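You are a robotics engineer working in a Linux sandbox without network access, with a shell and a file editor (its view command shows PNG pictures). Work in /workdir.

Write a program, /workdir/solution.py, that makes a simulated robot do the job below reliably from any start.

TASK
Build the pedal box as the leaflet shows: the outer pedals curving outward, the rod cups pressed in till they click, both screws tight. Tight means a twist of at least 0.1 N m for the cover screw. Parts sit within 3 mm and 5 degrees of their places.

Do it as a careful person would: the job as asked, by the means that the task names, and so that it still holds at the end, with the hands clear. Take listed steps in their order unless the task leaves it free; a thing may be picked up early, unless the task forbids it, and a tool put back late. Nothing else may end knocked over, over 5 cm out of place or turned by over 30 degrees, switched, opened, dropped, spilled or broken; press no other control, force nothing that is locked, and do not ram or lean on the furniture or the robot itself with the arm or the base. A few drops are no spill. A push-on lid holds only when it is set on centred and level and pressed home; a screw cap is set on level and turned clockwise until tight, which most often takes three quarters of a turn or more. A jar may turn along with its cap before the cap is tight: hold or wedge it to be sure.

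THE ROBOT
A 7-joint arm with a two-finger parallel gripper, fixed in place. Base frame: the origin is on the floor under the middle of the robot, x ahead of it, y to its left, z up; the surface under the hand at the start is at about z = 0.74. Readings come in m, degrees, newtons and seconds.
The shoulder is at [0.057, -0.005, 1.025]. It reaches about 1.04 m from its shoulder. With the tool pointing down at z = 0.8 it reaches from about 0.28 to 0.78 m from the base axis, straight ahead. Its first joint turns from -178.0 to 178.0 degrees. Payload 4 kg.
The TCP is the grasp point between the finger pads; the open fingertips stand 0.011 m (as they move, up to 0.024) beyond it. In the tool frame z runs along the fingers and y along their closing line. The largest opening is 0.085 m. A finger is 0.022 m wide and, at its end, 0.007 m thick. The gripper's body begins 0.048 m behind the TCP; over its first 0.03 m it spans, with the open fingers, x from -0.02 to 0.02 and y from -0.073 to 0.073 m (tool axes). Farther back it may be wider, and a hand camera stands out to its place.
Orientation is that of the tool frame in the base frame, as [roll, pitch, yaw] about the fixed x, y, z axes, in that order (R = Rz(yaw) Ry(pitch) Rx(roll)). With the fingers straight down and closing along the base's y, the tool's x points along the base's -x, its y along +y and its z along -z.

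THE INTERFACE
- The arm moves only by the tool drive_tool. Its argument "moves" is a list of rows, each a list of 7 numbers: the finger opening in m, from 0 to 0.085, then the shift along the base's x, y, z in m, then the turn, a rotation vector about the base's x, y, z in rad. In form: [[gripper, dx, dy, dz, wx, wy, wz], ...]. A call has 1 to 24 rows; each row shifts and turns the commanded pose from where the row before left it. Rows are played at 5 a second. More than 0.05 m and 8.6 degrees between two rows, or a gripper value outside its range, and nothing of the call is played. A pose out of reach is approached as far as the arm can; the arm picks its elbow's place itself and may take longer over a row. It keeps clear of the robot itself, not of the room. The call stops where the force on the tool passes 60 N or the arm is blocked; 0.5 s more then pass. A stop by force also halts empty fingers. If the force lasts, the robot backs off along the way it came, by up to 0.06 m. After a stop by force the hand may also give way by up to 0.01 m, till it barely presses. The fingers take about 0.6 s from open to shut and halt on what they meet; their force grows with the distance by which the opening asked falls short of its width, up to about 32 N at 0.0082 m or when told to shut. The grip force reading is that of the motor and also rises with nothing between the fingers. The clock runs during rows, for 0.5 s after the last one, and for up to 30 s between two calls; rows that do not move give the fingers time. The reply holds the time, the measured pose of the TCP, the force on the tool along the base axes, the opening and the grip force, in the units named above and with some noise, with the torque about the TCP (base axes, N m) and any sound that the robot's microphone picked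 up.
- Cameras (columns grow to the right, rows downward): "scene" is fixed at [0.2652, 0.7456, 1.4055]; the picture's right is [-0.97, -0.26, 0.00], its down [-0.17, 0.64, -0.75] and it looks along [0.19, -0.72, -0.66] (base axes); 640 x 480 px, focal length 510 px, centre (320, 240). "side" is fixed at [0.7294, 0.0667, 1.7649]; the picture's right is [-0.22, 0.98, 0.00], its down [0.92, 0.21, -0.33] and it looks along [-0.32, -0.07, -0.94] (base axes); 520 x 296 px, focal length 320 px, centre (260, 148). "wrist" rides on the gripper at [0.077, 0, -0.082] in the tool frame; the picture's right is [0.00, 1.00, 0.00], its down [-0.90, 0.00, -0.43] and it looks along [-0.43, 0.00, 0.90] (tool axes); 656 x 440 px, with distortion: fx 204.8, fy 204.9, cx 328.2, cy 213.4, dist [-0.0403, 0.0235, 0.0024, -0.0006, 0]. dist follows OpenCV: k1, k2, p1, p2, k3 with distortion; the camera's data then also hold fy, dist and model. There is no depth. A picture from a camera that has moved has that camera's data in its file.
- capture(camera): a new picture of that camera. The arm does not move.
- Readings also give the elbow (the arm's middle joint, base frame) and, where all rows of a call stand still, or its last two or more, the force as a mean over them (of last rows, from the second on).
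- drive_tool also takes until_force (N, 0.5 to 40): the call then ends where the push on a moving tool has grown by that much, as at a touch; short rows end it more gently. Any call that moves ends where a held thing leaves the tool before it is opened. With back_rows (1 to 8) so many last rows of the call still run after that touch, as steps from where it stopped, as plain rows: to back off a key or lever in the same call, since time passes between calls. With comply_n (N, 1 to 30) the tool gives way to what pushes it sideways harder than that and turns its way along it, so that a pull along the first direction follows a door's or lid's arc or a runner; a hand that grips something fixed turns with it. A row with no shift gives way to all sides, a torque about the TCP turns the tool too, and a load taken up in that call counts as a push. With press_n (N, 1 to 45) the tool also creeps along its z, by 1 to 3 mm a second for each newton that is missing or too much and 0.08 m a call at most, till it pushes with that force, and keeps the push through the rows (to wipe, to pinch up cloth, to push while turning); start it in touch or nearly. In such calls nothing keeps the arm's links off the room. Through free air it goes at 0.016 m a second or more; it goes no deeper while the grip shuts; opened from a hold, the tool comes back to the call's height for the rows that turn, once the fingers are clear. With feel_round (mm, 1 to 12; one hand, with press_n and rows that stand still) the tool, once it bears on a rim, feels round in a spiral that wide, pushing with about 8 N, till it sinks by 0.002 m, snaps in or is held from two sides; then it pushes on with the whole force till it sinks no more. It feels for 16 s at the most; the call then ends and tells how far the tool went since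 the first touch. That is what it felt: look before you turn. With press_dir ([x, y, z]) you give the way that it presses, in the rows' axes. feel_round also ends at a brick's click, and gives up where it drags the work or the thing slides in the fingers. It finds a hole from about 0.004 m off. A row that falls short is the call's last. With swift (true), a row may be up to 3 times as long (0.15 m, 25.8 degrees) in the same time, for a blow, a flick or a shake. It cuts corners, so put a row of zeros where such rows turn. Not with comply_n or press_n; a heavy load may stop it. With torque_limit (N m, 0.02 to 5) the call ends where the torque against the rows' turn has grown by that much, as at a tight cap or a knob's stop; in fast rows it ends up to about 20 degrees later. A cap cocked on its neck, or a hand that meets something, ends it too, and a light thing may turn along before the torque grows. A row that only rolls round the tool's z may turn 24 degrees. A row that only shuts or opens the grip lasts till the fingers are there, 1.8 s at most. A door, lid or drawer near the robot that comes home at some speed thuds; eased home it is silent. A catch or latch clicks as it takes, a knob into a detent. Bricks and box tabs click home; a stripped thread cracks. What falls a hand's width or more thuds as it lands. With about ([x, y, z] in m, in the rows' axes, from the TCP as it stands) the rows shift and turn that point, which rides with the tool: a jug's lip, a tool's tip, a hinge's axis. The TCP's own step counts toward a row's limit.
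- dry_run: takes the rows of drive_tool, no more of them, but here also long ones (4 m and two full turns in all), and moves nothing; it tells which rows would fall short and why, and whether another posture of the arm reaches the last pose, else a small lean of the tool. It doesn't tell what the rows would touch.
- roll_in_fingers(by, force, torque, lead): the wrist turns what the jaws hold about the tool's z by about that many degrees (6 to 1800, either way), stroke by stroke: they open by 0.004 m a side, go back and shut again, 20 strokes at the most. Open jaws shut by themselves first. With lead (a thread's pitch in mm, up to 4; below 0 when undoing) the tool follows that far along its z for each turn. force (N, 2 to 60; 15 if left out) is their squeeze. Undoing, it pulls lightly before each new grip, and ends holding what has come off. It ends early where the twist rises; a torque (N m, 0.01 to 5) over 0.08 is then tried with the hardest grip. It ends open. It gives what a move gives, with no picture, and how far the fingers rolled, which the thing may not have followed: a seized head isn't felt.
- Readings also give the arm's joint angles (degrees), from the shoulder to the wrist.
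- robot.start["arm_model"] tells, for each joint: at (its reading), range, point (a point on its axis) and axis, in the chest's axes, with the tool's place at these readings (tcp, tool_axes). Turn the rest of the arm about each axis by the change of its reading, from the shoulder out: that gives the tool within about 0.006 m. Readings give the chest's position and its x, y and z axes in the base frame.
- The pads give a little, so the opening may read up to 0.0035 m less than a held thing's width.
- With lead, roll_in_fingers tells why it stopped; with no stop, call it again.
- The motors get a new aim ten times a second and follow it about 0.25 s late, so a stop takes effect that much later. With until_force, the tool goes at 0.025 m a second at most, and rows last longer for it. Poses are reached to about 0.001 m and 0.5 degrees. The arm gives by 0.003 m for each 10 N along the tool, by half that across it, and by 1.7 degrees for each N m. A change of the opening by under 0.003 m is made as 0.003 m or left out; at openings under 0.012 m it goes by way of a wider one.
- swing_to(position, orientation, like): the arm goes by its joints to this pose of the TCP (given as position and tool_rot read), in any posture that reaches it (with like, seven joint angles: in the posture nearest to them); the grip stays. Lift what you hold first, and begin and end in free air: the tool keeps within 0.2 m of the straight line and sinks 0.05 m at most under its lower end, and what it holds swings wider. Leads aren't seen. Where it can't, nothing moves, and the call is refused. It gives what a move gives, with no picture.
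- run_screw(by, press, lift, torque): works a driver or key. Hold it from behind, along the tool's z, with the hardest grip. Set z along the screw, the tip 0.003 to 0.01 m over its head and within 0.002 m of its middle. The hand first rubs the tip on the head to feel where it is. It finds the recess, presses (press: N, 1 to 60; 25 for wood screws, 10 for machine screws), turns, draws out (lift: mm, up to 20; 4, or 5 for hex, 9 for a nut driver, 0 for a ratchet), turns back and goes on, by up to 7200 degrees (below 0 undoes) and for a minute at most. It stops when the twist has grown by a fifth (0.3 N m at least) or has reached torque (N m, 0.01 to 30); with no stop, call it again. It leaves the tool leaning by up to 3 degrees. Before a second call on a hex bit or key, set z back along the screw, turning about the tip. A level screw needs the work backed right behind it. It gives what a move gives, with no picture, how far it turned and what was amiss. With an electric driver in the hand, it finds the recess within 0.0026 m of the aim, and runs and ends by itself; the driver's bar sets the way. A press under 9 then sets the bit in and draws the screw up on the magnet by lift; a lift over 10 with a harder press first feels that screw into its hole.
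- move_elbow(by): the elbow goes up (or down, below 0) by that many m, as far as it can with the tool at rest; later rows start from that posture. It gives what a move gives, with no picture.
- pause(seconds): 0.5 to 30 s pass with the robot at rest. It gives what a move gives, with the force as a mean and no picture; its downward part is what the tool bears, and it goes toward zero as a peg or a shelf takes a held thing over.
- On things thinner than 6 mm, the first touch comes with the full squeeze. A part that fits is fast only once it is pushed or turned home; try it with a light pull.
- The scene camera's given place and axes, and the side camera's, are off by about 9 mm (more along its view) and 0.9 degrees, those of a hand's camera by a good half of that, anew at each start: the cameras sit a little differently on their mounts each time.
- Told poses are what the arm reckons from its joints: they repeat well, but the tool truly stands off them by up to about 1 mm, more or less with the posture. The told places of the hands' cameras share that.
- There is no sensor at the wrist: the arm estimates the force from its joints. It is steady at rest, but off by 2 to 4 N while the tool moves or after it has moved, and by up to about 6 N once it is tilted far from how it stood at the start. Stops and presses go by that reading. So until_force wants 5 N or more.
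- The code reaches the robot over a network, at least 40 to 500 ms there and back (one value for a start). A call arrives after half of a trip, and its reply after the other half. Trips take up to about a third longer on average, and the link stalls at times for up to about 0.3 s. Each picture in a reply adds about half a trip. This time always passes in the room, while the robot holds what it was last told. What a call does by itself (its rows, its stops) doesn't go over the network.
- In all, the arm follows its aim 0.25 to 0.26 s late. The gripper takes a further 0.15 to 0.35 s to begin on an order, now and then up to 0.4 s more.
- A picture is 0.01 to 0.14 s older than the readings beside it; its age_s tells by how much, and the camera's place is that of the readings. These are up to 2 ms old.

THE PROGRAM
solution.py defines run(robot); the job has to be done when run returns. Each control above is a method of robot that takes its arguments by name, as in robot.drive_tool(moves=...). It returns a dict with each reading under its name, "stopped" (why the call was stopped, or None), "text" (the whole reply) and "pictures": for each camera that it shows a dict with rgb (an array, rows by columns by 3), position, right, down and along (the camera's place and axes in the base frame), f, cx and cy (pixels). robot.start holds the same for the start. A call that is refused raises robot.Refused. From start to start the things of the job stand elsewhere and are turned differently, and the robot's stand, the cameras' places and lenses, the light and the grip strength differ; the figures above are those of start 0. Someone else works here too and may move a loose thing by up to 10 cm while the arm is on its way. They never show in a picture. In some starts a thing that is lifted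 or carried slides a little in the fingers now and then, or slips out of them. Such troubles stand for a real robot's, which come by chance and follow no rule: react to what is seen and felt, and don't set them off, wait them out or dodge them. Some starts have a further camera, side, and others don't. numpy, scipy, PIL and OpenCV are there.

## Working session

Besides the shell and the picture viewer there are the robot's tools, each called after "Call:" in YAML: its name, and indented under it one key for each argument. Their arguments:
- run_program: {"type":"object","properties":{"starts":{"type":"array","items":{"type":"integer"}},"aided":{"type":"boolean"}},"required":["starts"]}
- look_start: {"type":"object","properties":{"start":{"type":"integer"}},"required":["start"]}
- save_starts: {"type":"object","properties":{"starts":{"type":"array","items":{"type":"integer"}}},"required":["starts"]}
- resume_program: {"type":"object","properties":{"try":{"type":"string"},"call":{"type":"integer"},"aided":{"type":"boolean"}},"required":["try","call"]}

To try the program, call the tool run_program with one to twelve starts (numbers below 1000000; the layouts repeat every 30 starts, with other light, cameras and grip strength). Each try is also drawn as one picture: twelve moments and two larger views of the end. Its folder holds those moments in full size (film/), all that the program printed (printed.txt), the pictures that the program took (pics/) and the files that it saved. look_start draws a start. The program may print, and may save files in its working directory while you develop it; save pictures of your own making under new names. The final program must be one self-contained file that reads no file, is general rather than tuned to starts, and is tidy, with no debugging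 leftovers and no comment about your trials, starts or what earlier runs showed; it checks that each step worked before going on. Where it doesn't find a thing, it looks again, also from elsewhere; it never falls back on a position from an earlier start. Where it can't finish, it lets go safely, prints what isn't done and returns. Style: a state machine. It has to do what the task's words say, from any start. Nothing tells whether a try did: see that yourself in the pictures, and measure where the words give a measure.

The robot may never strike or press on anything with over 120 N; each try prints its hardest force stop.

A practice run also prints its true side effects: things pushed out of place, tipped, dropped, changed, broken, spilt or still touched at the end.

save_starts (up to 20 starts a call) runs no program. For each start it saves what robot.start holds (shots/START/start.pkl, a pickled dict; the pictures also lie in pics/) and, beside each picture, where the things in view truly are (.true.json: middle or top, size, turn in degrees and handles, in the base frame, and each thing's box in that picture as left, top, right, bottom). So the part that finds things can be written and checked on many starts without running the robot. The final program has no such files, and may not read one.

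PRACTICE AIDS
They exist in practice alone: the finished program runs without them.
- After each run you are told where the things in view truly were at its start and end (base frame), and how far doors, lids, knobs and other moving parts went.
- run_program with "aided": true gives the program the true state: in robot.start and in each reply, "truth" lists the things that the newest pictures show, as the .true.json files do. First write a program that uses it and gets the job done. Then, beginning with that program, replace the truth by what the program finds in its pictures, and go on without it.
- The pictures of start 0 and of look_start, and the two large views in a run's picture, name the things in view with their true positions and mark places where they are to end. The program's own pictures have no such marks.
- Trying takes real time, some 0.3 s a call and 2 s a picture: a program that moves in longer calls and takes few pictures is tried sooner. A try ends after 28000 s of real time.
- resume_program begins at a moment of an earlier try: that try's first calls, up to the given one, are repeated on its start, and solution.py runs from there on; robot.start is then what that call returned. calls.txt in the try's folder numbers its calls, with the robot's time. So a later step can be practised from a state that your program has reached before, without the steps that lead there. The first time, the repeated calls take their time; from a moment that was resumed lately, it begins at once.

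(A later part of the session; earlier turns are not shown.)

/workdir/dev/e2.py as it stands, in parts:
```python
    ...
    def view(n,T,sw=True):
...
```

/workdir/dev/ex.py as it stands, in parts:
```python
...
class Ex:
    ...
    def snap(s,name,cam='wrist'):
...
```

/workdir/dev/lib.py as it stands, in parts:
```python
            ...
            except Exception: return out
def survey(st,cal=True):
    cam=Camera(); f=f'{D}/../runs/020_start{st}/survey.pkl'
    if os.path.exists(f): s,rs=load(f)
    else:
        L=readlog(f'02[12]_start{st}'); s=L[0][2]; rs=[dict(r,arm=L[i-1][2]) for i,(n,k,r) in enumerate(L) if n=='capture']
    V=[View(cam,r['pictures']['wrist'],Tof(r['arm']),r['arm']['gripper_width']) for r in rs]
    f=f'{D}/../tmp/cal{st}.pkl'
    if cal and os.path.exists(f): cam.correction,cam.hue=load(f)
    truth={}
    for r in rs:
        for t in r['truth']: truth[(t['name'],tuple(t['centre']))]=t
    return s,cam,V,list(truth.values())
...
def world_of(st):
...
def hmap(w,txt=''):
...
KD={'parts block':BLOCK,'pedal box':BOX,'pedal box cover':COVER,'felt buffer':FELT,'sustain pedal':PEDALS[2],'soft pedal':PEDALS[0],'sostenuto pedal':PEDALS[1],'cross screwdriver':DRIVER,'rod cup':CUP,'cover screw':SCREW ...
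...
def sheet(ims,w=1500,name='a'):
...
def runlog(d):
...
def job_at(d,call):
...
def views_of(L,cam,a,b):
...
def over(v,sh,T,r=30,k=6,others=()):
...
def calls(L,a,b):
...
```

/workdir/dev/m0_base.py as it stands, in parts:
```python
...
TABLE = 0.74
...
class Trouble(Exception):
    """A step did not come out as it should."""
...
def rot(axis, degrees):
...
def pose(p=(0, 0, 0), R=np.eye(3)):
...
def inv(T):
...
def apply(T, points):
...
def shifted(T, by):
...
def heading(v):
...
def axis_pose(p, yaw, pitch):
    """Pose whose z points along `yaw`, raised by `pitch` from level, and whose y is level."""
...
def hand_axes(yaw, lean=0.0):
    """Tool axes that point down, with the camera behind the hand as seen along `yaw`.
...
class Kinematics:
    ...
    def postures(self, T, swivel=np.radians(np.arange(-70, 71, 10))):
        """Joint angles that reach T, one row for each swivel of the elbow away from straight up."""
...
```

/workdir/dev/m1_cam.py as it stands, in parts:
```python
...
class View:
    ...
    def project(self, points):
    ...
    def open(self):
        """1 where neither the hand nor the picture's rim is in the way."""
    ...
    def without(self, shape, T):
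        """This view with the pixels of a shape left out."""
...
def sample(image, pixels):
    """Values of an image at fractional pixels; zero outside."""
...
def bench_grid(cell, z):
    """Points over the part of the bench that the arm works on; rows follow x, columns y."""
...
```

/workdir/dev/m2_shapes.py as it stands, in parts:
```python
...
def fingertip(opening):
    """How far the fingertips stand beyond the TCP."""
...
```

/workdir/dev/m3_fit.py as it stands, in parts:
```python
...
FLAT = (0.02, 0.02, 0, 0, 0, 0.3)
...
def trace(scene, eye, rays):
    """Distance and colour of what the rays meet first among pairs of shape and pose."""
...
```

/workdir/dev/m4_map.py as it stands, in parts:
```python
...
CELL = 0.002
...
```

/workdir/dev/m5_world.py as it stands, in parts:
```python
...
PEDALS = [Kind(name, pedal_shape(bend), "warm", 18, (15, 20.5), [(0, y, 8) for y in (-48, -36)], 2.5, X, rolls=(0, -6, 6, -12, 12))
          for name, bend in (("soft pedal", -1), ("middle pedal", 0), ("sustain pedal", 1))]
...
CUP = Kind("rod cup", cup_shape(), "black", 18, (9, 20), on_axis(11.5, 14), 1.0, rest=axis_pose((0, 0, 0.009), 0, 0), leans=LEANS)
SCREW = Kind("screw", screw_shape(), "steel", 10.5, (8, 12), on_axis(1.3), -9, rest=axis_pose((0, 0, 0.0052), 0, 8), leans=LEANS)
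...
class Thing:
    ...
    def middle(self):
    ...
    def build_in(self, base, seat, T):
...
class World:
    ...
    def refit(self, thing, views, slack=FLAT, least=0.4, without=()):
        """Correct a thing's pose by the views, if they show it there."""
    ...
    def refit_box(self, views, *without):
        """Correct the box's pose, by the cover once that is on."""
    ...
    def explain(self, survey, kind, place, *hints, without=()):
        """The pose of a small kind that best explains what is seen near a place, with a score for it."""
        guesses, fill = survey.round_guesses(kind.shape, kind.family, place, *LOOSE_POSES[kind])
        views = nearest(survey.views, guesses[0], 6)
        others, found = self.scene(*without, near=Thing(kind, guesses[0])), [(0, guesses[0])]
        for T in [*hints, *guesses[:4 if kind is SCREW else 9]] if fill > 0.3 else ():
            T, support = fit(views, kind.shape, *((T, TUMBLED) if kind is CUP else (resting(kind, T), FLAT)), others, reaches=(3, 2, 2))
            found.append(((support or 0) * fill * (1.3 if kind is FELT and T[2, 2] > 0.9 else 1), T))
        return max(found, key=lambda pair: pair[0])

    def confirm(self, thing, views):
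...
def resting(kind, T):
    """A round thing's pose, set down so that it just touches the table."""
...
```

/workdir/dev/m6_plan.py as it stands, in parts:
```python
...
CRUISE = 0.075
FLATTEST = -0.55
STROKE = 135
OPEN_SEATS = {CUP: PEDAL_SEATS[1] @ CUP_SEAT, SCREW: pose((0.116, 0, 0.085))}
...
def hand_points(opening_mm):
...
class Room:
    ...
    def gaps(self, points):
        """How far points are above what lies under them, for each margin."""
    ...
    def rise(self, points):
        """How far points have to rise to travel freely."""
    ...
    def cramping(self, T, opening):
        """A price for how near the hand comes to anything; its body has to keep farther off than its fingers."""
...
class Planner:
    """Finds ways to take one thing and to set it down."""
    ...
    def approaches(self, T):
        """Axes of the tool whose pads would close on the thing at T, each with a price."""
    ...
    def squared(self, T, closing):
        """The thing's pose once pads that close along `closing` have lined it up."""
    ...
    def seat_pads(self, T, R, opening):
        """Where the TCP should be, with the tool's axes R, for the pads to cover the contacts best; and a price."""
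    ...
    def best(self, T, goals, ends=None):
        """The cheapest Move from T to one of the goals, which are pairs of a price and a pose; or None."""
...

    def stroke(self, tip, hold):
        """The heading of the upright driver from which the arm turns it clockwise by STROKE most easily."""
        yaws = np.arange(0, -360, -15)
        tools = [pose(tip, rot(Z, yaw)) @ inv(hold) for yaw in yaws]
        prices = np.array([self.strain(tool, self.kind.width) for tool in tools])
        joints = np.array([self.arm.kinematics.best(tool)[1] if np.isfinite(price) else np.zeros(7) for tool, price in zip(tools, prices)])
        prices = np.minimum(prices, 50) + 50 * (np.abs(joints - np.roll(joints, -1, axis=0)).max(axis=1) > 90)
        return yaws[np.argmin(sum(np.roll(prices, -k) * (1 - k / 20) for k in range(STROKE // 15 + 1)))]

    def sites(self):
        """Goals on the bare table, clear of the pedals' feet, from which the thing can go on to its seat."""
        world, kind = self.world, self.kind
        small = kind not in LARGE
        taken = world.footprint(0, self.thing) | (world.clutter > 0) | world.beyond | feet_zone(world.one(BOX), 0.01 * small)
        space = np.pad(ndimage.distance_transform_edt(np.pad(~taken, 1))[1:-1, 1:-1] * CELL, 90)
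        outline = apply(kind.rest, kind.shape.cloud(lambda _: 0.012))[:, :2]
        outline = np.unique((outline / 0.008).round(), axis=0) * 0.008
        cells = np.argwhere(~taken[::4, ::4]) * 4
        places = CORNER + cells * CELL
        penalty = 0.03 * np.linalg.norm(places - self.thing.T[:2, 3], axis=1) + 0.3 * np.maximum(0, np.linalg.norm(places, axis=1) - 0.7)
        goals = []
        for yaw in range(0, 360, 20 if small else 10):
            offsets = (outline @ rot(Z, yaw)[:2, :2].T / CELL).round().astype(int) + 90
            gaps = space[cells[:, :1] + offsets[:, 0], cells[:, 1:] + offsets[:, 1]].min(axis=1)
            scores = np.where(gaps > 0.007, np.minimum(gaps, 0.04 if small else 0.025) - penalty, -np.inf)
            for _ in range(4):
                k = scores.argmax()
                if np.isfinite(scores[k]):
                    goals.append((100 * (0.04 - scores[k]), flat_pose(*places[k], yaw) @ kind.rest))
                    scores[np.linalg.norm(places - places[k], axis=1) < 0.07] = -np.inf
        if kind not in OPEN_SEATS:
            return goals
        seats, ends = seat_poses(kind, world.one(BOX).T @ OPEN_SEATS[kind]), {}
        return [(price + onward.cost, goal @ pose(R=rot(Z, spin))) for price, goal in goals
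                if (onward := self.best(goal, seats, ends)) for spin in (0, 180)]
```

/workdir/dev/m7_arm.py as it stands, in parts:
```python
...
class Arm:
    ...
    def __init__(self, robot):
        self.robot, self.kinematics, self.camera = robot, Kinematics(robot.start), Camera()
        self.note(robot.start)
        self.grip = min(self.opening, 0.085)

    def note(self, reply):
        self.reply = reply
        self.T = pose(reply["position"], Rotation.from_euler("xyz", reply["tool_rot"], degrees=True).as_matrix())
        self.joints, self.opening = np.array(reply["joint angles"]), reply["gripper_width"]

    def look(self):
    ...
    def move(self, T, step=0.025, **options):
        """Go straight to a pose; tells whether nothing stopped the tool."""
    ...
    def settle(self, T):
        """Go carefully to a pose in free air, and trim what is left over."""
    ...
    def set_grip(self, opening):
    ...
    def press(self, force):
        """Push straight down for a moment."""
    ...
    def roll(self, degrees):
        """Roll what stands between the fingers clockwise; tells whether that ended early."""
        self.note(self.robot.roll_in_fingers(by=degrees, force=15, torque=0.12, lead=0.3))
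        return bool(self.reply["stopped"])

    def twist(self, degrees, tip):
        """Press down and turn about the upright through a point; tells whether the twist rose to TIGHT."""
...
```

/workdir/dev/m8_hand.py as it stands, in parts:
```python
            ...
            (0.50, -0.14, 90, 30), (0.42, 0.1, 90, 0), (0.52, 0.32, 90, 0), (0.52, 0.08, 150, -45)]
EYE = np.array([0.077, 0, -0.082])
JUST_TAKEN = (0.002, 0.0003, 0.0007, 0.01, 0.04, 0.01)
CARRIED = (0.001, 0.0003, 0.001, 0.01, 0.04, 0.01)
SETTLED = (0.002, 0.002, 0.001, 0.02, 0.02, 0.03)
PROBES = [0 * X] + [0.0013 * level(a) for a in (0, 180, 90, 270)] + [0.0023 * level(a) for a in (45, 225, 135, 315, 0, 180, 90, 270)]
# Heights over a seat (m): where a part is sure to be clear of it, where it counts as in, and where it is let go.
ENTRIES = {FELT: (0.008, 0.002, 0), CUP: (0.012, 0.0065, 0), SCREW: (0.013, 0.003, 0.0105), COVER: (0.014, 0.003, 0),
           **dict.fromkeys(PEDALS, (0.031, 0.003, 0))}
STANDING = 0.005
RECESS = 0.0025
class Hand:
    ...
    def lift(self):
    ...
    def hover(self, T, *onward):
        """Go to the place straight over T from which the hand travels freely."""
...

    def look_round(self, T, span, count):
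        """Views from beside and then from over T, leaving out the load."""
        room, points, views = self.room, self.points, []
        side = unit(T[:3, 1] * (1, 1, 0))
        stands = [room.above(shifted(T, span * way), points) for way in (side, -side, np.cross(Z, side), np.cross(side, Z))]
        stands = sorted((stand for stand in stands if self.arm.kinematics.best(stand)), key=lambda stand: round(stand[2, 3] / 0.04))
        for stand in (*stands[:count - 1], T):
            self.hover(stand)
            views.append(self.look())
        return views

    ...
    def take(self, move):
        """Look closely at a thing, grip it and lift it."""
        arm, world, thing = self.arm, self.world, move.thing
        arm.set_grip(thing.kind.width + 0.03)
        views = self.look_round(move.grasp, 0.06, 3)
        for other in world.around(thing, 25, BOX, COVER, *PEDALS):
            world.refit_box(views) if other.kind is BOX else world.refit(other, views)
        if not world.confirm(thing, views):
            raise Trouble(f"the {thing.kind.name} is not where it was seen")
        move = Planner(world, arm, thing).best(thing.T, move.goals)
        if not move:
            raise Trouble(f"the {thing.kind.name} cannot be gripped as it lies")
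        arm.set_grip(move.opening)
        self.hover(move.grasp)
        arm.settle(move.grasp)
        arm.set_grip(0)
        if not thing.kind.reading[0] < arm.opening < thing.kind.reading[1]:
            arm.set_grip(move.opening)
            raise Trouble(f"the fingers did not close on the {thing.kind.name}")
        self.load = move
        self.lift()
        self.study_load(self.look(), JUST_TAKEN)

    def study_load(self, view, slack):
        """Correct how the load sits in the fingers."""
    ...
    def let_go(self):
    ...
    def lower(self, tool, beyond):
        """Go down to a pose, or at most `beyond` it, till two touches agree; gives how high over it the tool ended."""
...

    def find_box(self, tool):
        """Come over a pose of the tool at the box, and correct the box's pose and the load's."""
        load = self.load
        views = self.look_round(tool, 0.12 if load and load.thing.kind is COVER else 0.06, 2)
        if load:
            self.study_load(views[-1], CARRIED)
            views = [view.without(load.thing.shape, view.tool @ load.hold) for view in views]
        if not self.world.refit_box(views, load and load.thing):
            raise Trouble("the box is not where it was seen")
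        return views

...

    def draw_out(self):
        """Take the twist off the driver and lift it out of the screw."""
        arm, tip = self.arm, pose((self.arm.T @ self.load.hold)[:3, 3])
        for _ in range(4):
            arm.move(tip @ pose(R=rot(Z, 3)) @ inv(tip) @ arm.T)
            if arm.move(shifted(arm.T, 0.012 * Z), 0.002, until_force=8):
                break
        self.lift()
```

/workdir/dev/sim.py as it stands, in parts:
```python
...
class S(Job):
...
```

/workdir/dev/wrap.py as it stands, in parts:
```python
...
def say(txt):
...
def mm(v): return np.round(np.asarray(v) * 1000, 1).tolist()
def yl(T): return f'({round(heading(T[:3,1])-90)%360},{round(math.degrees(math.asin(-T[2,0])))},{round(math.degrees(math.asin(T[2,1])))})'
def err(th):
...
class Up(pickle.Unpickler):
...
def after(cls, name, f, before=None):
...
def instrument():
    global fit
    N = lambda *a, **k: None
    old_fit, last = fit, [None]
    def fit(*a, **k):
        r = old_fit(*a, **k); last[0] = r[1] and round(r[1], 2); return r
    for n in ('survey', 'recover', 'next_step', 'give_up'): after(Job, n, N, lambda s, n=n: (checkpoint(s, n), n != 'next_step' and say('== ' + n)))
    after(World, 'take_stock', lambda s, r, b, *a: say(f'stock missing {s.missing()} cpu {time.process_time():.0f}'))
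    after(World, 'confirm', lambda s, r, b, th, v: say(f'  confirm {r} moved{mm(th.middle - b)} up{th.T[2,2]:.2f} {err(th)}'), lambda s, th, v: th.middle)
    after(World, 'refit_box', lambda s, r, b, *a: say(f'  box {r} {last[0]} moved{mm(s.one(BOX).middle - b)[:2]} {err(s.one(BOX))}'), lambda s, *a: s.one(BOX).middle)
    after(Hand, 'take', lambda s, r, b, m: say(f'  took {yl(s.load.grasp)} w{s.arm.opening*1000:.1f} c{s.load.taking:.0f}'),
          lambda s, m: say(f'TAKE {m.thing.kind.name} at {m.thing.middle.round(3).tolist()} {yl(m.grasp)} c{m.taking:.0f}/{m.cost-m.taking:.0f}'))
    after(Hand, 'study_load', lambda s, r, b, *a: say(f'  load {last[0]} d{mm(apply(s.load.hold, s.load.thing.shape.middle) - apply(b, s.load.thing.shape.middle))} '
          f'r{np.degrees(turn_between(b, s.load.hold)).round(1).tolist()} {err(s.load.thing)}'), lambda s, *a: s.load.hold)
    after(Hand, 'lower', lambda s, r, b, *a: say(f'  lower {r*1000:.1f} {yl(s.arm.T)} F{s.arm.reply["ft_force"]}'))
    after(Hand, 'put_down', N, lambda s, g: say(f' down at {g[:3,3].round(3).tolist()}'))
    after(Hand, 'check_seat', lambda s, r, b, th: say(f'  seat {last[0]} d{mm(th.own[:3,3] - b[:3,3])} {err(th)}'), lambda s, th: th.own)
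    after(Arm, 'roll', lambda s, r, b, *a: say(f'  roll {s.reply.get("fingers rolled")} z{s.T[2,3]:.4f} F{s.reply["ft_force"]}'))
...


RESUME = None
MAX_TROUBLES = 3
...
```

```bash
cd /workdir/dev
python - <<'E'
s=open('m8_hand.py').read()
i=s.index('    def look_round('); j=s.index('    def survey(')
s=s[:i]+'''    def look_round(self, place, R, count):
        """Close views of a place from different sides, with the tool's axes R and neither hand nor load in the way."""
        room, points, stands = self.room, self.points, []
        hidden = np.isfinite(trace([(self.load.thing.shape, self.load.hold)] if self.load else [], EYE, SIGHTS)[0])
        for ray in SIGHTS[~hidden] @ R.T:
            for distance in np.arange(0.11, 0.4, 0.015) if ray[2] < -0.55 else ():
                T = pose(place - distance * ray - R @ EYE, R)
                if room.rise(apply(T, points)) <= 0:
                    if self.arm.kinematics.best(T):
                        covered = room.gaps(place - np.outer(np.arange(0.022, 0.1, 0.004), ray))[:, 0].min() < 0
                        stands.append((ray, T, (0.3 if covered else 1) * ray[2] ** 2 / distance))
                    break
        chosen = []
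        while stands and len(chosen) < count:
            chosen.append(max(stands, key=lambda stand: stand[2] * min([0.6] + [np.linalg.norm(stand[0] - other[0]) for other in chosen])))
        views = []
        for _, T, _ in chosen:
            self.hover(T)
            views.append(self.look())
        if not views:
            raise Trouble("a place cannot be looked at")
        return views

'''+s[j:]
s=s.replace('''EYE = np.array([0.077, 0, -0.082])
''','''EYE = np.array([0.077, 0, -0.082])
SIGHTS = np.array([rot(Y, ahead) @ rot(X, aside) @ Z for ahead in (-22, -8, 6) for aside in (-38, -20, 0, 20, 38)])
''')
s=s.replace('''        views = self.look_round(move.grasp, 0.06, 3)
''','''        views = self.look_round(thing.middle, move.grasp[:3, :3], 3)
''').replace('''        arm.set_grip(thing.kind.width + 0.03)
''','')
i=s.index('    def find_box('); j=s.index('    def draw_out(')
s=s[:i]+'''    def find_box(self, place, R):
        """Look at a place on the box, and correct the box's pose and the load's."""
        load = self.load
        views = self.look_round(place, R, 2)
        if load:
            self.study_load(views[-1], CARRIED)
            views = [view.without(load.thing.shape, view.tool @ load.hold) for view in views]
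        if not self.world.refit_box(views, load and load.thing):
            raise Trouble("the box is not where it was seen")
        return views

    def put_in(self, base, seat, planned):
        """Set the load into a seat; `planned` is the pose of the base for which its goal was chosen."""
        arm, load, thing = self.arm, self.load, self.load.thing
        clear, home, _ = ENTRIES[thing.kind]
        goal = inv(planned) @ load.goal
        views = self.find_box((base.T @ seat)[:3, 3], (base.T @ goal @ inv(load.hold))[:3, :3])
        if base.kind in PEDALS:
            self.world.refit(base, views, SETTLED, without=[thing])
        self.hover(base.T @ goal @ inv(load.hold))
        self.study_load(self.look(), CARRIED)
        for probe in PROBES:
            tool = shifted(base.T @ goal @ inv(load.hold), base.T[:3, :3] @ probe)
            arm.move(shifted(arm.T, max(0, tool[2, 3] + clear - arm.T[2, 3]) * Z))
            arm.settle(shifted(tool, clear * Z))
            if self.lower(tool, 0.003 * (thing.kind is not SCREW)) < home and (thing.kind is not CUP or self.click(tool)):
                break
        else:
            raise Trouble(f"the {thing.kind.name} does not go into its seat")
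        self.let_go()
        thing.build_in(base, seat, base.T @ pose(seat[:3, 3] + STANDING * (thing.kind is SCREW) * Z, goal[:3, :3]))
        if not self.sits(thing, UPRIGHT if thing.kind is SCREW else SETTLED, 0.003):
            thing.build_in(None, None, thing.T)
            raise Trouble(f"the {thing.kind.name} does not sit in its seat")

    def click(self, tool):
        """Press the load down, harder each time as long as it sinks in, till it is heard to snap."""
        snaps = self.arm.snaps
        for force in (10, 18, 22, 26):
            self.arm.press(force)
            if self.arm.snaps > snaps or self.arm.T[2, 3] > tool[2, 3] + 0.003:
                break
        return self.arm.snaps > snaps

    def sits(self, thing, slack, within):
        """Look whether a part that was built in is where it is meant to be."""
        meant = thing.own
        for count in (2, 4):
            views = self.look_round(thing.middle, self.arm.T[:3, :3], count)
            self.world.refit_box(views, thing)
            thing.own = meant
            if self.world.refit(thing, views, slack, 0.3) and np.linalg.norm(thing.own[:3, 3] - meant[:3, 3]) < within:
                return True
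            thing.own = meant
        return False

    def run_down(self, screw):
        """Roll a standing screw in between the fingertips, till its head is down on the cover."""
        arm, R = self.arm, hand_axes(heading(screw.middle) + 180)
        arm.set_grip(0.02)
        self.find_box(screw.T[:3, 3], R)
        station = pose(apply(screw.base.T, screw.seat[:3, 3]) + fingertip(0.02) * Z, R)
        self.hover(station)
        arm.settle(shifted(station, 0.012 * Z))
        cover = self.lower(station, 0.003)
        if abs(cover) > 0.003:
            raise Trouble("the fingertips do not come down on the cover beside the screw")
        rolled = 0
        for _ in range(6):
            arm.settle(pose(station[:3, 3] + (cover + 0.001) * Z, hand_axes(heading(arm.T[:3, 1]) - 90)))
            more, stopped = arm.roll(720)
            arm.set_grip(0.02)
            rolled += more
            if stopped and (rolled > 1400 or more < 90):
                break
        self.lift()
        screw.own = screw.seat
        screw.run_down = self.sits(screw, UPRIGHT, 0.0018)
        if not screw.run_down:
            raise Trouble("a screw is not down on the cover")

    def tighten(self, screw):
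        """Turn a screw with the driver, stroke by stroke, till the twist rises."""
        arm, load = self.arm, self.load
        R = rot(Z, Planner(self.world, arm, load.thing).stroke(screw.T[:3, 3], load.hold))
        for probe in [PROBES[0], *PROBES]:
            self.find_box(screw.T[:3, 3], R @ load.hold[:3, :3].T)
            tool = pose(apply(screw.base.T, screw.seat[:3, 3] + probe + RECESS * Z), R) @ inv(load.hold)
            self.hover(tool)
            arm.settle(shifted(tool, 0.008 * Z))
            self.lower(tool, 0.003)
            screw.tight = arm.twist(-STROKE, (arm.T @ load.hold)[:3, 3])
            self.draw_out()
            if screw.tight:
                return
        raise Trouble("a screw does not come tight")

'''+s[j:]
s=s.replace('''PROBES =''','''UPRIGHT = (0.0007, 0.0007, 0.003, 0.02, 0.02, 0)
PROBES =''',1)
open('m8_hand.py','w').write(s)

s=open('m7_arm.py').read()
s=s.replace('''clockwise; tells whether that ended early."""''','''clockwise; tells how far they rolled and whether that ended early."""''')
s=s.replace('return bool(self.reply["stopped"])','return self.reply.get("fingers rolled", 0), bool(self.reply["stopped"])')
s=s.replace('''        self.note(robot.start)
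''','''        self.snaps = 0
        self.note(robot.start)
''').replace('''        self.reply = reply
''','''        self.reply = reply
        self.snaps += "snap" in reply["text"]
''')
open('m7_arm.py','w').write(s)

s=open('m6_plan.py').read()
i=s.index('    def stroke('); j=s.index('    def sites(')
s=s[:i]+'''    def stroke(self, tip, hold):
        """The heading of the upright driver from which the arm turns it clockwise by STROKE with the most to spare.
        The wrist has to stay well bent, wherever the arm puts its elbow."""
        kinematics, yaws, spare = self.arm.kinematics, np.arange(0, -360, -15), []
        for yaw in yaws:
            tool = pose(tip, rot(Z, yaw)) @ inv(hold)
            q = kinematics.postures(tool, np.radians([-20, 0, 20]))
            if q is None or math.isinf(self.room.cramping(tool, self.kind.width)):
                spare.append(-90)
            else:
                spare.append(min(np.minimum(q - kinematics.limits[:, 0], kinematics.limits[:, 1] - q)[1].min(), q[:, [3, 5]].min() - 20))
        return yaws[np.argmax(np.min([np.roll(spare, -k) for k in range(STROKE // 15 + 1)], axis=0))]

'''+s[j:]
s=s.replace('STROKE = 135','STROKE = 120')
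open('m6_plan.py','w').write(s)

s=open('m5_world.py').read()
s=s.replace('''        return max(found, key=lambda pair: pair[0])
''','''        score, T = max(found, key=lambda pair: pair[0])
        for pitch in (0, -90) if kind is CUP and score else ():
            R = axis_pose((0, 0, 0), heading(T[:3, 2]), pitch)[:3, :3]
            rest = resting(kind, pose(apply(T, kind.shape.middle) - R @ kind.shape.middle, R))
            if np.linalg.norm((rest - T) @ [*kind.shape.middle, 1]) < 0.003 and rest[:3, 2] @ T[:3, 2] > 0.98:
                T = fit(views, kind.shape, rest, FLAT, others, reaches=(3, 2))[0]
        return score, T
''')
open('m5_world.py','w').write(s)
s=open('wrap.py').read()
s=s.replace('''after(Hand, 'check_seat', lambda s, r, b, th: say(f'  seat {last[0]} d{mm(th.own[:3,3] - b[:3,3])} {err(th)}'), lambda s, th: th.own)''','''after(Hand, 'sits', lambda s, r, b, th, *a: say(f'  sits {r} {last[0]} d{mm(th.own[:3,3] - b[:3,3])} {err(th)}'), lambda s, th, *a: th.own)''')
open('wrap.py','w').write(s)
E
cat > t4.py <<'E'
"why has a thing no plan? t4.py layout kind index"
from lib import *
from sim import S,R,yl
st=int(sys.argv[1]); j=S(R); j.world=w=world_of(st); p=np.array(eval(sys.argv[2])); th=min(w.things,key=lambda t:np.linalg.norm(t.middle[:2]-p))
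print(th.kind.name,th.middle,'axis',th.T[:3,2]); P=Planner(w,j.arm,th); out=[]
for price,Rr in P.approaches(th.T):
    held=P.squared(th.T,Rr[:,1]); o=th.kind.width+.005; place,sh=P.seat_pads(held,Rr,o); G=pose(place,Rr)
    pts=hand_points(round(o*1000)); g=P.room.gaps(apply(G,pts))[:,0]; b=j.arm.kinematics.best(shifted(G,CRUISE*Z),G)
    out.append(f'{yl(G)}: pads{sh:.0f} cr{P.room.cramping(G,o):.0f} ik{b[0] if b else -1:.0f} {g.min()*1000:.0f}@z{pts[g.argmin(),2]*1000:.0f}')
print(' | '.join(out[:int(sys.argv[3]) if len(sys.argv)>3 else 14]))
g=P.sites(); m=P.best(th.T,g); print(len(g),m and (yl(m.grasp),m.taking,m.cost))
E
python t.py small 2>&1 | tr '\n' ';'
```

```text
0 8s 0.58/0.18 0.67/0.28 0.48/0.11 ;1 10s 0.78/0.15 0.54/0.19 0.62/0.23 ;2 8s 0.58/0.11 0.56/0.19 0.45/0.32 ;3 9s 0.73/0.18 0.55/0.26 0.64/0.23 ;4 8s 0.78/0.16 0.67/0.23 0.61/0.23 ;5 8s 0.66/0.18 0.63/0.26 0.47/0.21 ;6 9s 0.79/0.18 0.54/0.22 0.52/0.12 ;7 8s 0.78/0.20 0.48/0.27 0.48/0.04 ;8 9s 0.72/0.16 0.52/0.23 0.64/0.14 ;9 8s 0.75/0.17 0.59/0.20 0.52/0.26 ;10 7s 0.71/0.20 0.45/0.27 0.59/0.00 ;11 8s 0.86/0.16 0.41/0.25 0.60/0.00 ;12 7s 0.77/0.17 0.57/0.25 0.58/0.17 ;13 8s 0.69/0.17 0.61/0.26 0.45/0.16 ;14 8s 0.66/0.16 0.53/0.23 0.56/0.27 ;15 7s 0.76/0.18 0.55/0.00 0.59/0.00 ;16 8s 0.79/0.15 0.56/0.19 0.50/0.12 ;17 9s 0.72/0.18 0.49/0.18 0.51/0.24 ;18 8s 0.53/0.18 0.59/0.23 0.60/0.12 ;19 8s 0.76/0.17 0.67/0.22 0.45/0.21 ;20 7s 0.71/0.19 0.52/0.25 0.53/0.00 ;21 8s 0.80/0.19 0.64/0.23 0.47/0.08 ;22 8s 0.72/0.14 0.52/0.23 0.62/0.25 ;23 7s 0.64/0.14 0.45/0.19 0.58/0.23 ;24 7s 0.67/0.16 0.69/0.30 0.48/0.16 ;25 8s 0.63/0.19 0.58/0.11 0.65/0.12 ;26 8s 0.67/0.22 0.69/0.31 0.50/0.14 ;27 8s 0.64/0.19 0.53/0.23 0.66/0.00 ;28 9s 0.75/0.13 0.57/0.22 0.54/0.32 ;29 7s 0.79/0.20 0.50/0.23 0.61/0.08 ;
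```

```bash
cd /workdir/dev; sed -i 's/^RESUME = None/Arm.snaps = 0\nRESUME = None/' wrap.py; python mk.py resume '024*' 481 t=3; nohup python sim.py > ../tmp/sim.txt 2>&1 &
```

```text
024_start1 call 481 next_step
```

Call:
resume_program:
  try: "024_start1"
  call: 481
  aided: true

```text
start 1: the program ran to its end; ended at 1256 s after 330 calls; force stops 0; side effects: none; picture: runs/025_start1/film.png
truly, at the start (base frame, m): pedal box middle [0.465, 0.126, 0.772], turned -88.0 degrees; felt buffer middle [0.599, 0.103, 0.749], turned 32.0 degrees; soft pedal middle [0.541, 0.426, 0.748], turned -90.0 degrees; felt buffer middle [0.726, -0.176, 0.749], turned -176.0 degrees; sostenuto pedal middle [0.541, 0.302, 0.747], turned -90.0 degrees; felt buffer middle [0.583, 0.223, 0.749], turned -160.0 degrees; sustain pedal middle [0.519, 0.361, 0.748], turned -90.0 degrees; pedal box cover middle [0.55, -0.079, 0.768], turned 1.0 degrees; rod cup middle [0.662, 0.029, 0.749], turned -53.0 degrees; rod cup middle [0.572, 0.488, 0.749], turned -149.0 degrees; rod cup middle [0.514, 0.31, 0.763], turned 159.0 degrees; cover screw middle [0.576, 0.171, 0.744], turned -170.0 degrees; cover screw middle [0.657, 0.078, 0.744], turned -41.0 degrees; red plug middle [0.52, -0.323, 0.747], turned 0.0 degrees; black plug middle [0.442, -0.311, 0.747], turned 0.0 degrees; yellow plug middle [0.559, -0.329, 0.747], turned 0.0 degrees
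truly, at the end (base frame, m): pedal box middle [0.52, 0.117, 0.772], turned -84.0 degrees; felt buffer middle [0.468, 0.182, 0.759], turned 9.0 degrees; soft pedal middle [0.462, 0.188, 0.775], turned -84.0 degrees; felt buffer middle [0.482, 0.043, 0.759], turned -95.0 degrees; sostenuto pedal middle [0.47, 0.111, 0.775], turned -83.0 degrees; felt buffer middle [0.476, 0.113, 0.759], turned 109.0 degrees; sustain pedal middle [0.477, 0.037, 0.775], turned -84.0 degrees; pedal box cover middle [0.55, -0.079, 0.768], turned 1.0 degrees; rod cup middle [0.583, 0.053, 0.786], turned -120.0 degrees; rod cup middle [0.572, 0.488, 0.749], turned -149.0 degrees; rod cup middle [0.569, 0.193, 0.786], turned -1.0 degrees; cover screw middle [0.657, 0.078, 0.744], turned -41.0 degrees; parts block middle [0.708, 0.13, 0.751], turned -90.0 degrees; cross screwdriver middle [0.712, 0.355, 0.755], turned 90.0 degrees
fit_cup: the rod cup is not between the fingers
fit_cup: the box is not where it was seen
fit_cup: the arm was stopped on its way (the arm was blocked (hand on something outside); the commanded pose is now the measured one)
Not done: 1 rod cups to press in, 1 cover to put on, 2 screws to set in
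```

```bash
cd /workdir; grep -v "box True" runs/025_start1/trace.txt | cut -c1-130; cut -c1-330 tmp/sim.txt
```

```text
[481 0s] TAKE rod cup at [0.615, 0.23, 0.748] (260,-55,0) c2/2
[500 762s]   confirm True moved[-0.3, -0.1, 0.7] up0.00 err[-1, 1, 0] tilt90
[509 776s]   load 0.66 d[0.5, 0.2, 1.0] r[-0.1, 0.4, 0.1] err[0, 1, -1] tilt90
[509 776s]   took (260,-55,0) w12.4 c2
[518 792s]   load 0.27 d[0.0, 0.0, 0.0] r[0.0, 0.0, 0.0] err[-1, 0, -1] tilt0
[521 795s]   load 0.28 d[0.0, 0.0, 0.0] r[0.0, 0.0, 0.0] err[-1, 0, 0] tilt0
[526 802s]   lower 0.6 (167,35,0) F[-2.5, 1.9, 1.8]
[528 806s]    heard: snap
[536 815s]   sits True 0.91 d[-0.2, -0.2, -0.1] err[0, 0, 0] tilt0
[536 815s] TAKE rod cup at [0.662, 0.029, 0.749] (127,-55,0) c4/1
[551 839s]   confirm True moved[0.1, -0.1, 0.5] up0.00 err[0, 0, 0] tilt90
[558 851s]    stop: stopped in row 5: the held thing left the tool; the commanded pose is now the measured one
[558 851s] TROUBLE the rod cup is not between the fingers
[558 851s] == recover
[559 852s] == survey
[620 942s] stock missing [] cpu 17
[620 942s] TAKE rod cup at [0.654, 0.028, 0.749] (133,-45,0) c3/4
[630 963s]   confirm True moved[0.2, -0.4, 0.0] up0.00 err[0, 0, 0] tilt90
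[641 980s]   load 0.68 d[-0.4, 0.3, -0.1] r[-0.1, 1.0, 0.1] err[0, 0, 0] tilt90
[641 980s]   took (132,-45,0) w12.4 c3
[651 994s]   load 0.37 d[0.3, 0.2, 0.5] r[-0.1, 0.8, 0.1] err[1, -2, 0] tilt4
[651 994s]   box False 0.29 moved[0.0, 0.0] err[0, 1, 0] tilt0
[651 994s] TROUBLE the box is not where it was seen
[651 994s] == recover
[652 996s]  down at [0.656, 0.025, 0.749]
[659 1006s]   load 0.68 d[-0.8, 0.1, -0.5] r[-0.0, -0.2, 0.0] err[-1, 0, 1] tilt85
[664 1015s]   lower 1.3 (132,-43,0) F[-1.9, 0.4, 5.4]
[667 1019s] == survey
[729 1107s] stock missing [] cpu 31
[729 1107s] TAKE rod cup at [0.655, 0.028, 0.749] (132,-45,0) c4/4
[741 1131s]   confirm True moved[0.0, -0.0, 0.0] up0.00 err[0, 0, 0] tilt90
[752 1148s]   load 0.72 d[1.4, 0.3, 1.5] r[-0.1, 0.9, 0.1] err[0, -1, 0] tilt90
[752 1148s]   took (132,-45,0) w12.4 c3
[762 1162s]   load 0.53 d[2.6, 0.2, 2.0] r[-0.1, 1.3, 0.1] err[0, 0, -3] tilt1
[765 1164s]   load 0.29 d[0.0, 0.0, 0.0] r[0.0, 0.0, 0.0] err[-1, 0, -3] tilt2
[771 1172s]   lower 0.9 (122,47,0) F[-3.9, -0.6, -2.5]
[773 1177s]    heard: snap
[781 1185s]   box False 0.28 moved[0.0, 0.0] err[0, 0, 0] tilt0
[781 1185s]   sits True 0.68 d[-0.4, 0.2, -0.8] err[1, 1, 0] tilt0
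[781 1185s] TAKE rod cup at [0.572, 0.489, 0.749] (211,-55,0) c1/5
[804 1237s]   confirm True moved[-0.0, 0.2, 0.0] up0.00 err[0, 1, 0] tilt90
[810 1254s]    stop: the arm was blocked (hand on something outside); the commanded pose is now the measured one
[810 1254s] TROUBLE the arm was stopped on its way (the arm was blocked (hand on something outside); the commanded pose is now the
[810 1254s] == give_up
[811 1256s] END cpu 38
0 11s felt:2/6 felt:1/14 TROUBLE fit_felt stuck [('cover', [0.431, -0.194, 0.768]), ('sustain pedal', [0.422, 0.261, 0.747]), ('middle pedal', [0.447, 0.161, 0.747]), ('soft pedal', [0.412, 0.359, 0.747])]
multiprocessing.pool.RemoteTraceback: 
"""
Traceback (most recent call last):
  File "/workdir/dev/sim.py", line 15, in one
    while state: state=state()
                       ~~~~~^^
  File "/workdir/dev/m9_job.py", line 112, in run_down
    self.hand.run_down(next(screw for screw in self.world.all(SCREW) if screw.base and not screw.run_down))
    ~~~~~~~~~~~~~~~~~~^^^^^^^^^^^^^^^^^^^^^^^^^^^^^^^^^^^^^^^^^^^^^^^^^^^^^^^^^^^^^^^^^^^^^^^^^^^^^^^^^^^^^
  File "/workdir/dev/m8_hand.py", line 223, in run_down
    arm.set_grip(0.02)
    ~~~~~~~~~~~~^^^^^^
  File "/workdir/dev/m7_arm.py", line 53, in set_grip
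    self.drive(np.zeros((2, 6)))
    ~~~~~~~~~~^^^^^^^^^^^^^^^^^^
  File "/workdir/dev/m7_arm.py", line 31, in drive
    self.note(self.robot.drive_tool(moves=rows[k:k + 24], **options))
              ^^^^^^^^^^^^^^^^^^^^^
AttributeError: type object 'R' has no attribute 'drive_tool'
"""

The above exception was the direct cause of the following exception:

Traceback (most recent call last):
  File "/workdir/dev/sim.py", line 20, in <module>
    if __name__=='__main__': pmap(one,[int(a) for a in sys.argv[1:]] or range(30))
                             ~~~~^^^^^^^^^^^^^^^^^^^^^^^^^^^^^^^^^^^^^^^^^^^^^^^^^
  File "/workdir/dev/lib.py", line 33, in pmap
    for r in p.imap(f,xs): print(r,flush=True)
             ~~~~~~^^^^^^
AttributeError: type object 'R' has no attribute 'drive_tool'
```

```bash
cd /workdir/dev; cat > a1.py <<'E'
from lib import *
L=runlog('025*'); j=job_at('025*',781); K=j.arm.kinematics
for n in range(782,812):
    nm,kw,r=L[n]
    if nm=='capture': print(n,[t['centre'] for t in r['truth'] if t['name']=='pedal box']); continue
    if nm=='pause': continue
    if isinstance(r,str): print(n,r); continue
    print(n,nm[:5],r['time'],r['position'],np.round(r['joint angles']).astype(int).tolist(),np.round(kw['like']).astype(int).tolist() if 'like' in kw else '',r['ft_force'])
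E
python a1.py
```

```text
782 swing 1190.3 [0.5786, 0.1368, 0.9728] [-6, 44, -2, 68, -35, 87, -41] [-6, 44, -1, 67, -35, 87, -41] [-3.1, 2.7, -3.4]
783 swing 1193.3 [0.488, 0.0464, 0.8833] [4, 42, -8, 81, 9, 79, -68] [5, 42, -8, 81, 9, 79, -69] [-3.7, 2.9, 1.2]
784 swing 1196.3 [0.5499, 0.003, 0.908] [16, 39, -14, 95, 53, 71, -96] [15, 39, -15, 95, 53, 71, -96] [-2.4, 0.5, -0.2]
785 swing 1199.5 [0.6319, 0.1694, 0.9675] [27, 37, -20, 109, 97, 62, -124] [26, 36, -21, 109, 97, 63, -124] [-1.5, -2.4, -1.0]
786 swing 1202.4 [0.4984, 0.4467, 0.9929] [34, 35, -31, 123, 141, 56, -149] [36, 33, -28, 124, 141, 55, -151] [-0.8, -2.1, -3.7]
787 swing 1203.8 [0.4772, 0.4311, 0.8437] [34, 49, -31, 123, 140, 57, -148] [36, 47, -28, 124, 141, 55, -151] [-2.1, -1.5, -1.9]
789 [[0.465, 0.126, 0.772]]
790 swing 1206.9 [0.5026, 0.4489, 1.0748] [32, 29, -33, 122, 141, 57, -147] [34, 27, -31, 123, 140, 56, -148] [-3.1, -1.7, -5.2]
791 swing 1209.5 [0.3864, 0.6145, 1.0974] [75, 28, -3, 101, 111, 41, -146] [77, 28, 0, 102, 112, 39, -147] [0.2, -3.0, -3.4]
792 swing 1211.3 [0.3813, 0.5923, 0.8394] [75, 50, -3, 102, 112, 41, -147] [77, 50, 0, 102, 112, 39, -147] [-0.7, -0.4, -1.9]
794 [[0.465, 0.126, 0.772]]
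795 swing 1214.5 [0.3876, 0.6133, 1.099] [73, 28, -6, 101, 112, 42, -145] [75, 28, -3, 101, 112, 41, -146] [-0.5, -2.8, -4.9]
796 swing 1218.0 [0.4371, 0.42, 0.9657] [69, 28, 1, 106, 67, 42, -96] [70, 28, 2, 106, 66, 43, -96] [-0.9, 1.0, -2.3]
797 swing 1221.2 [0.3446, 0.2981, 0.8731] [64, 27, 5, 111, 23, 45, -47] [65, 27, 7, 110, 21, 45, -46] [-0.4, -0.1, -0.3]
798 swing 1224.5 [0.2372, 0.3177, 0.8548] [58, 26, 10, 115, -22, 46, 2] [60, 27, 12, 115, -24, 46, 4] [-1.1, 1.5, 1.0]
799 swing 1227.8 [0.2515, 0.4169, 0.905] [55, 26, 18, 120, -69, 49, 54] [55, 26, 17, 120, -69, 48, 54] [-3.4, 0.3, -2.6]
800 swing 1231.1 [0.4117, 0.4438, 0.9896] [50, 25, 22, 125, -114, 50, 104] [50, 26, 23, 124, -114, 50, 104] [-4.7, 1.0, -5.6]
801 swing 1234.4 [0.5985, 0.2923, 1.0628] [47, 25, 30, 129, -158, 53, 152] [45, 25, 28, 129, -159, 52, 154] [-1.5, -0.6, -4.0]
802 swing 1236.2 [0.5777, 0.2718, 0.8403] [48, 47, 31, 130, -158, 53, 151] [45, 47, 28, 129, -159, 52, 154] [-1.8, 0.0, -3.8]
804 [[0.465, 0.126, 0.772]]
805 drive 1239.1 [0.5777, 0.2723, 0.8401] [48, 47, 31, 130, -158, 53, 151]  [-1.9, -0.3, -2.5]
806 swing 1240.3 [0.5816, 0.2792, 0.8838] [50, 43, 34, 130, -157, 54, 149] [48, 43, 31, 130, -158, 53, 151] [-1.5, -0.2, -3.8]
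807 swing 1243.5 [0.3813, 0.3844, 0.8049] [45, 44, 21, 126, -109, 51, 104] [45, 44, 22, 125, -109, 51, 103] [-1.1, 0.2, -3.1]
808 swing 1246.8 [0.2212, 0.3098, 0.7682] [44, 45, 14, 122, -60, 50, 55] [43, 45, 12, 121, -59, 49, 54] [-2.0, 1.5, 0.2]
809 swing 1250.1 [0.232, 0.1756, 0.7496] [40, 46, 3, 117, -10, 48, 6] [41, 46, 3, 117, -10, 48, 6] [-2.0, 1.4, 0.7]
810 swing 1253.5 [0.3311, 0.1378, 0.7414] [41, 47, -6, 115, 31, 45, -44] [39, 47, -7, 112, 39, 46, -43] [-6.2, 1.2, 2.3]
811 drive 1255.9 [0.3326, 0.1376, 0.8472] [38, 33, -9, 113, 25, 60, -36]  [-1.0, 1.3, 0.0]
```

View /workdir/runs/025_start1/film/11_1256s.png

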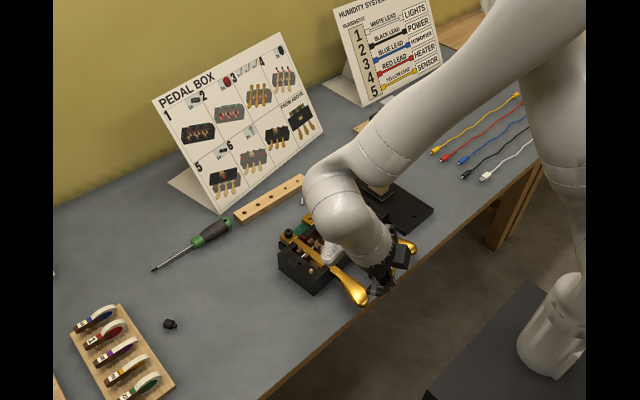

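```bash
cd /workdir/dev; cat > a1.py <<'E'
from lib import *
import collections
A=collections.defaultdict(list)
for st in range(30):
    for t in survey(st)[3]:
        if t['name'] not in KD: A[t['name']].append((*t['centre'][:2],t['foot_top_z'][1],*t['size'][:2]))
        elif t['name'] in('pedal box','cross screwdriver'): A[t['name']].append((*t['centre'][:2],t['foot_top_z'][1],t['yaw'],0))
for n,v in A.items():
    v=np.array(v); print(n,len(v),'x',v[:,0].min(),v[:,0].max(),'y',v[:,1].min(),v[:,1].max(),'top',v[:,2].max(),v[0,3:])
print(load('../shots/0/start.pkl')['arm_model']['range'])
print(sorted(round(v[3]) for v in A['cross screwdriver']))
ims=[]
for st in (0,1,3,5,8,26):
    w=world_of(st); V=survey(st)[2]; G=bench_grid(CELL,TABLE); acc=[]
    for v in V:
        px=v.project(G); c=sample(v.rgb,px).astype(float); c[sample(v.open,px)==0]=np.nan; acc.append(c)
    import warnings; warnings.simplefilter('ignore')
    ims+=[np.nan_to_num(np.nanmedian(acc,axis=0)).astype(np.uint8)[:,:,::-1].copy(),hmap(w,st)]
sheet([cv2.resize(i,None,fx=.7,fy=.7) for i in ims],1600)
E
python a1.py
```

```text
pedal box 30 x 0.391 0.635 y -0.022 0.263 top 0.805 [10.  0.]
cross screwdriver 30 x 0.604 0.789 y 0.26 0.5 top 0.771 [85.  0.]
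hammer head 144 x 0.382 0.664 y 0.489 0.689 top 0.8 [0.011 0.077]
leaflet 30 x 0.806 0.972 y 0.029 0.264 top 1.005 [0.42  0.193]
yellow plug 30 x 0.459 0.609 y -0.429 -0.229 top 0.755 [0.014 0.014]
red plug 30 x 0.42 0.57 y -0.423 -0.223 top 0.755 [0.014 0.014]
black plug 30 x 0.342 0.492 y -0.411 -0.211 top 0.755 [0.014 0.014]
blue plug 22 x 0.381 0.531 y -0.451 -0.251 top 0.755 [0.014 0.014]
peg board 3 x 0.47 0.62 y 0.49 0.59 top 0.782 [0.1  0.22]
white plug 14 x 0.352 0.452 y -0.441 -0.241 top 0.754 [0.016 0.014]
[[-175.0, 175.0], [-126.0, 126.0], [-175.0, 175.0], [2.0, 145.0], [-175.0, 175.0], [-117.0, 117.0], [-175.0, 175.0]]
[68, 75, 77, 79, 81, 81, 84, 84, 85, 86, 87, 87, 89, 89, 90, 90, 90, 90, 90, 91, 92, 93, 93, 93, 94, 95, 97, 99, 99, 111]
```

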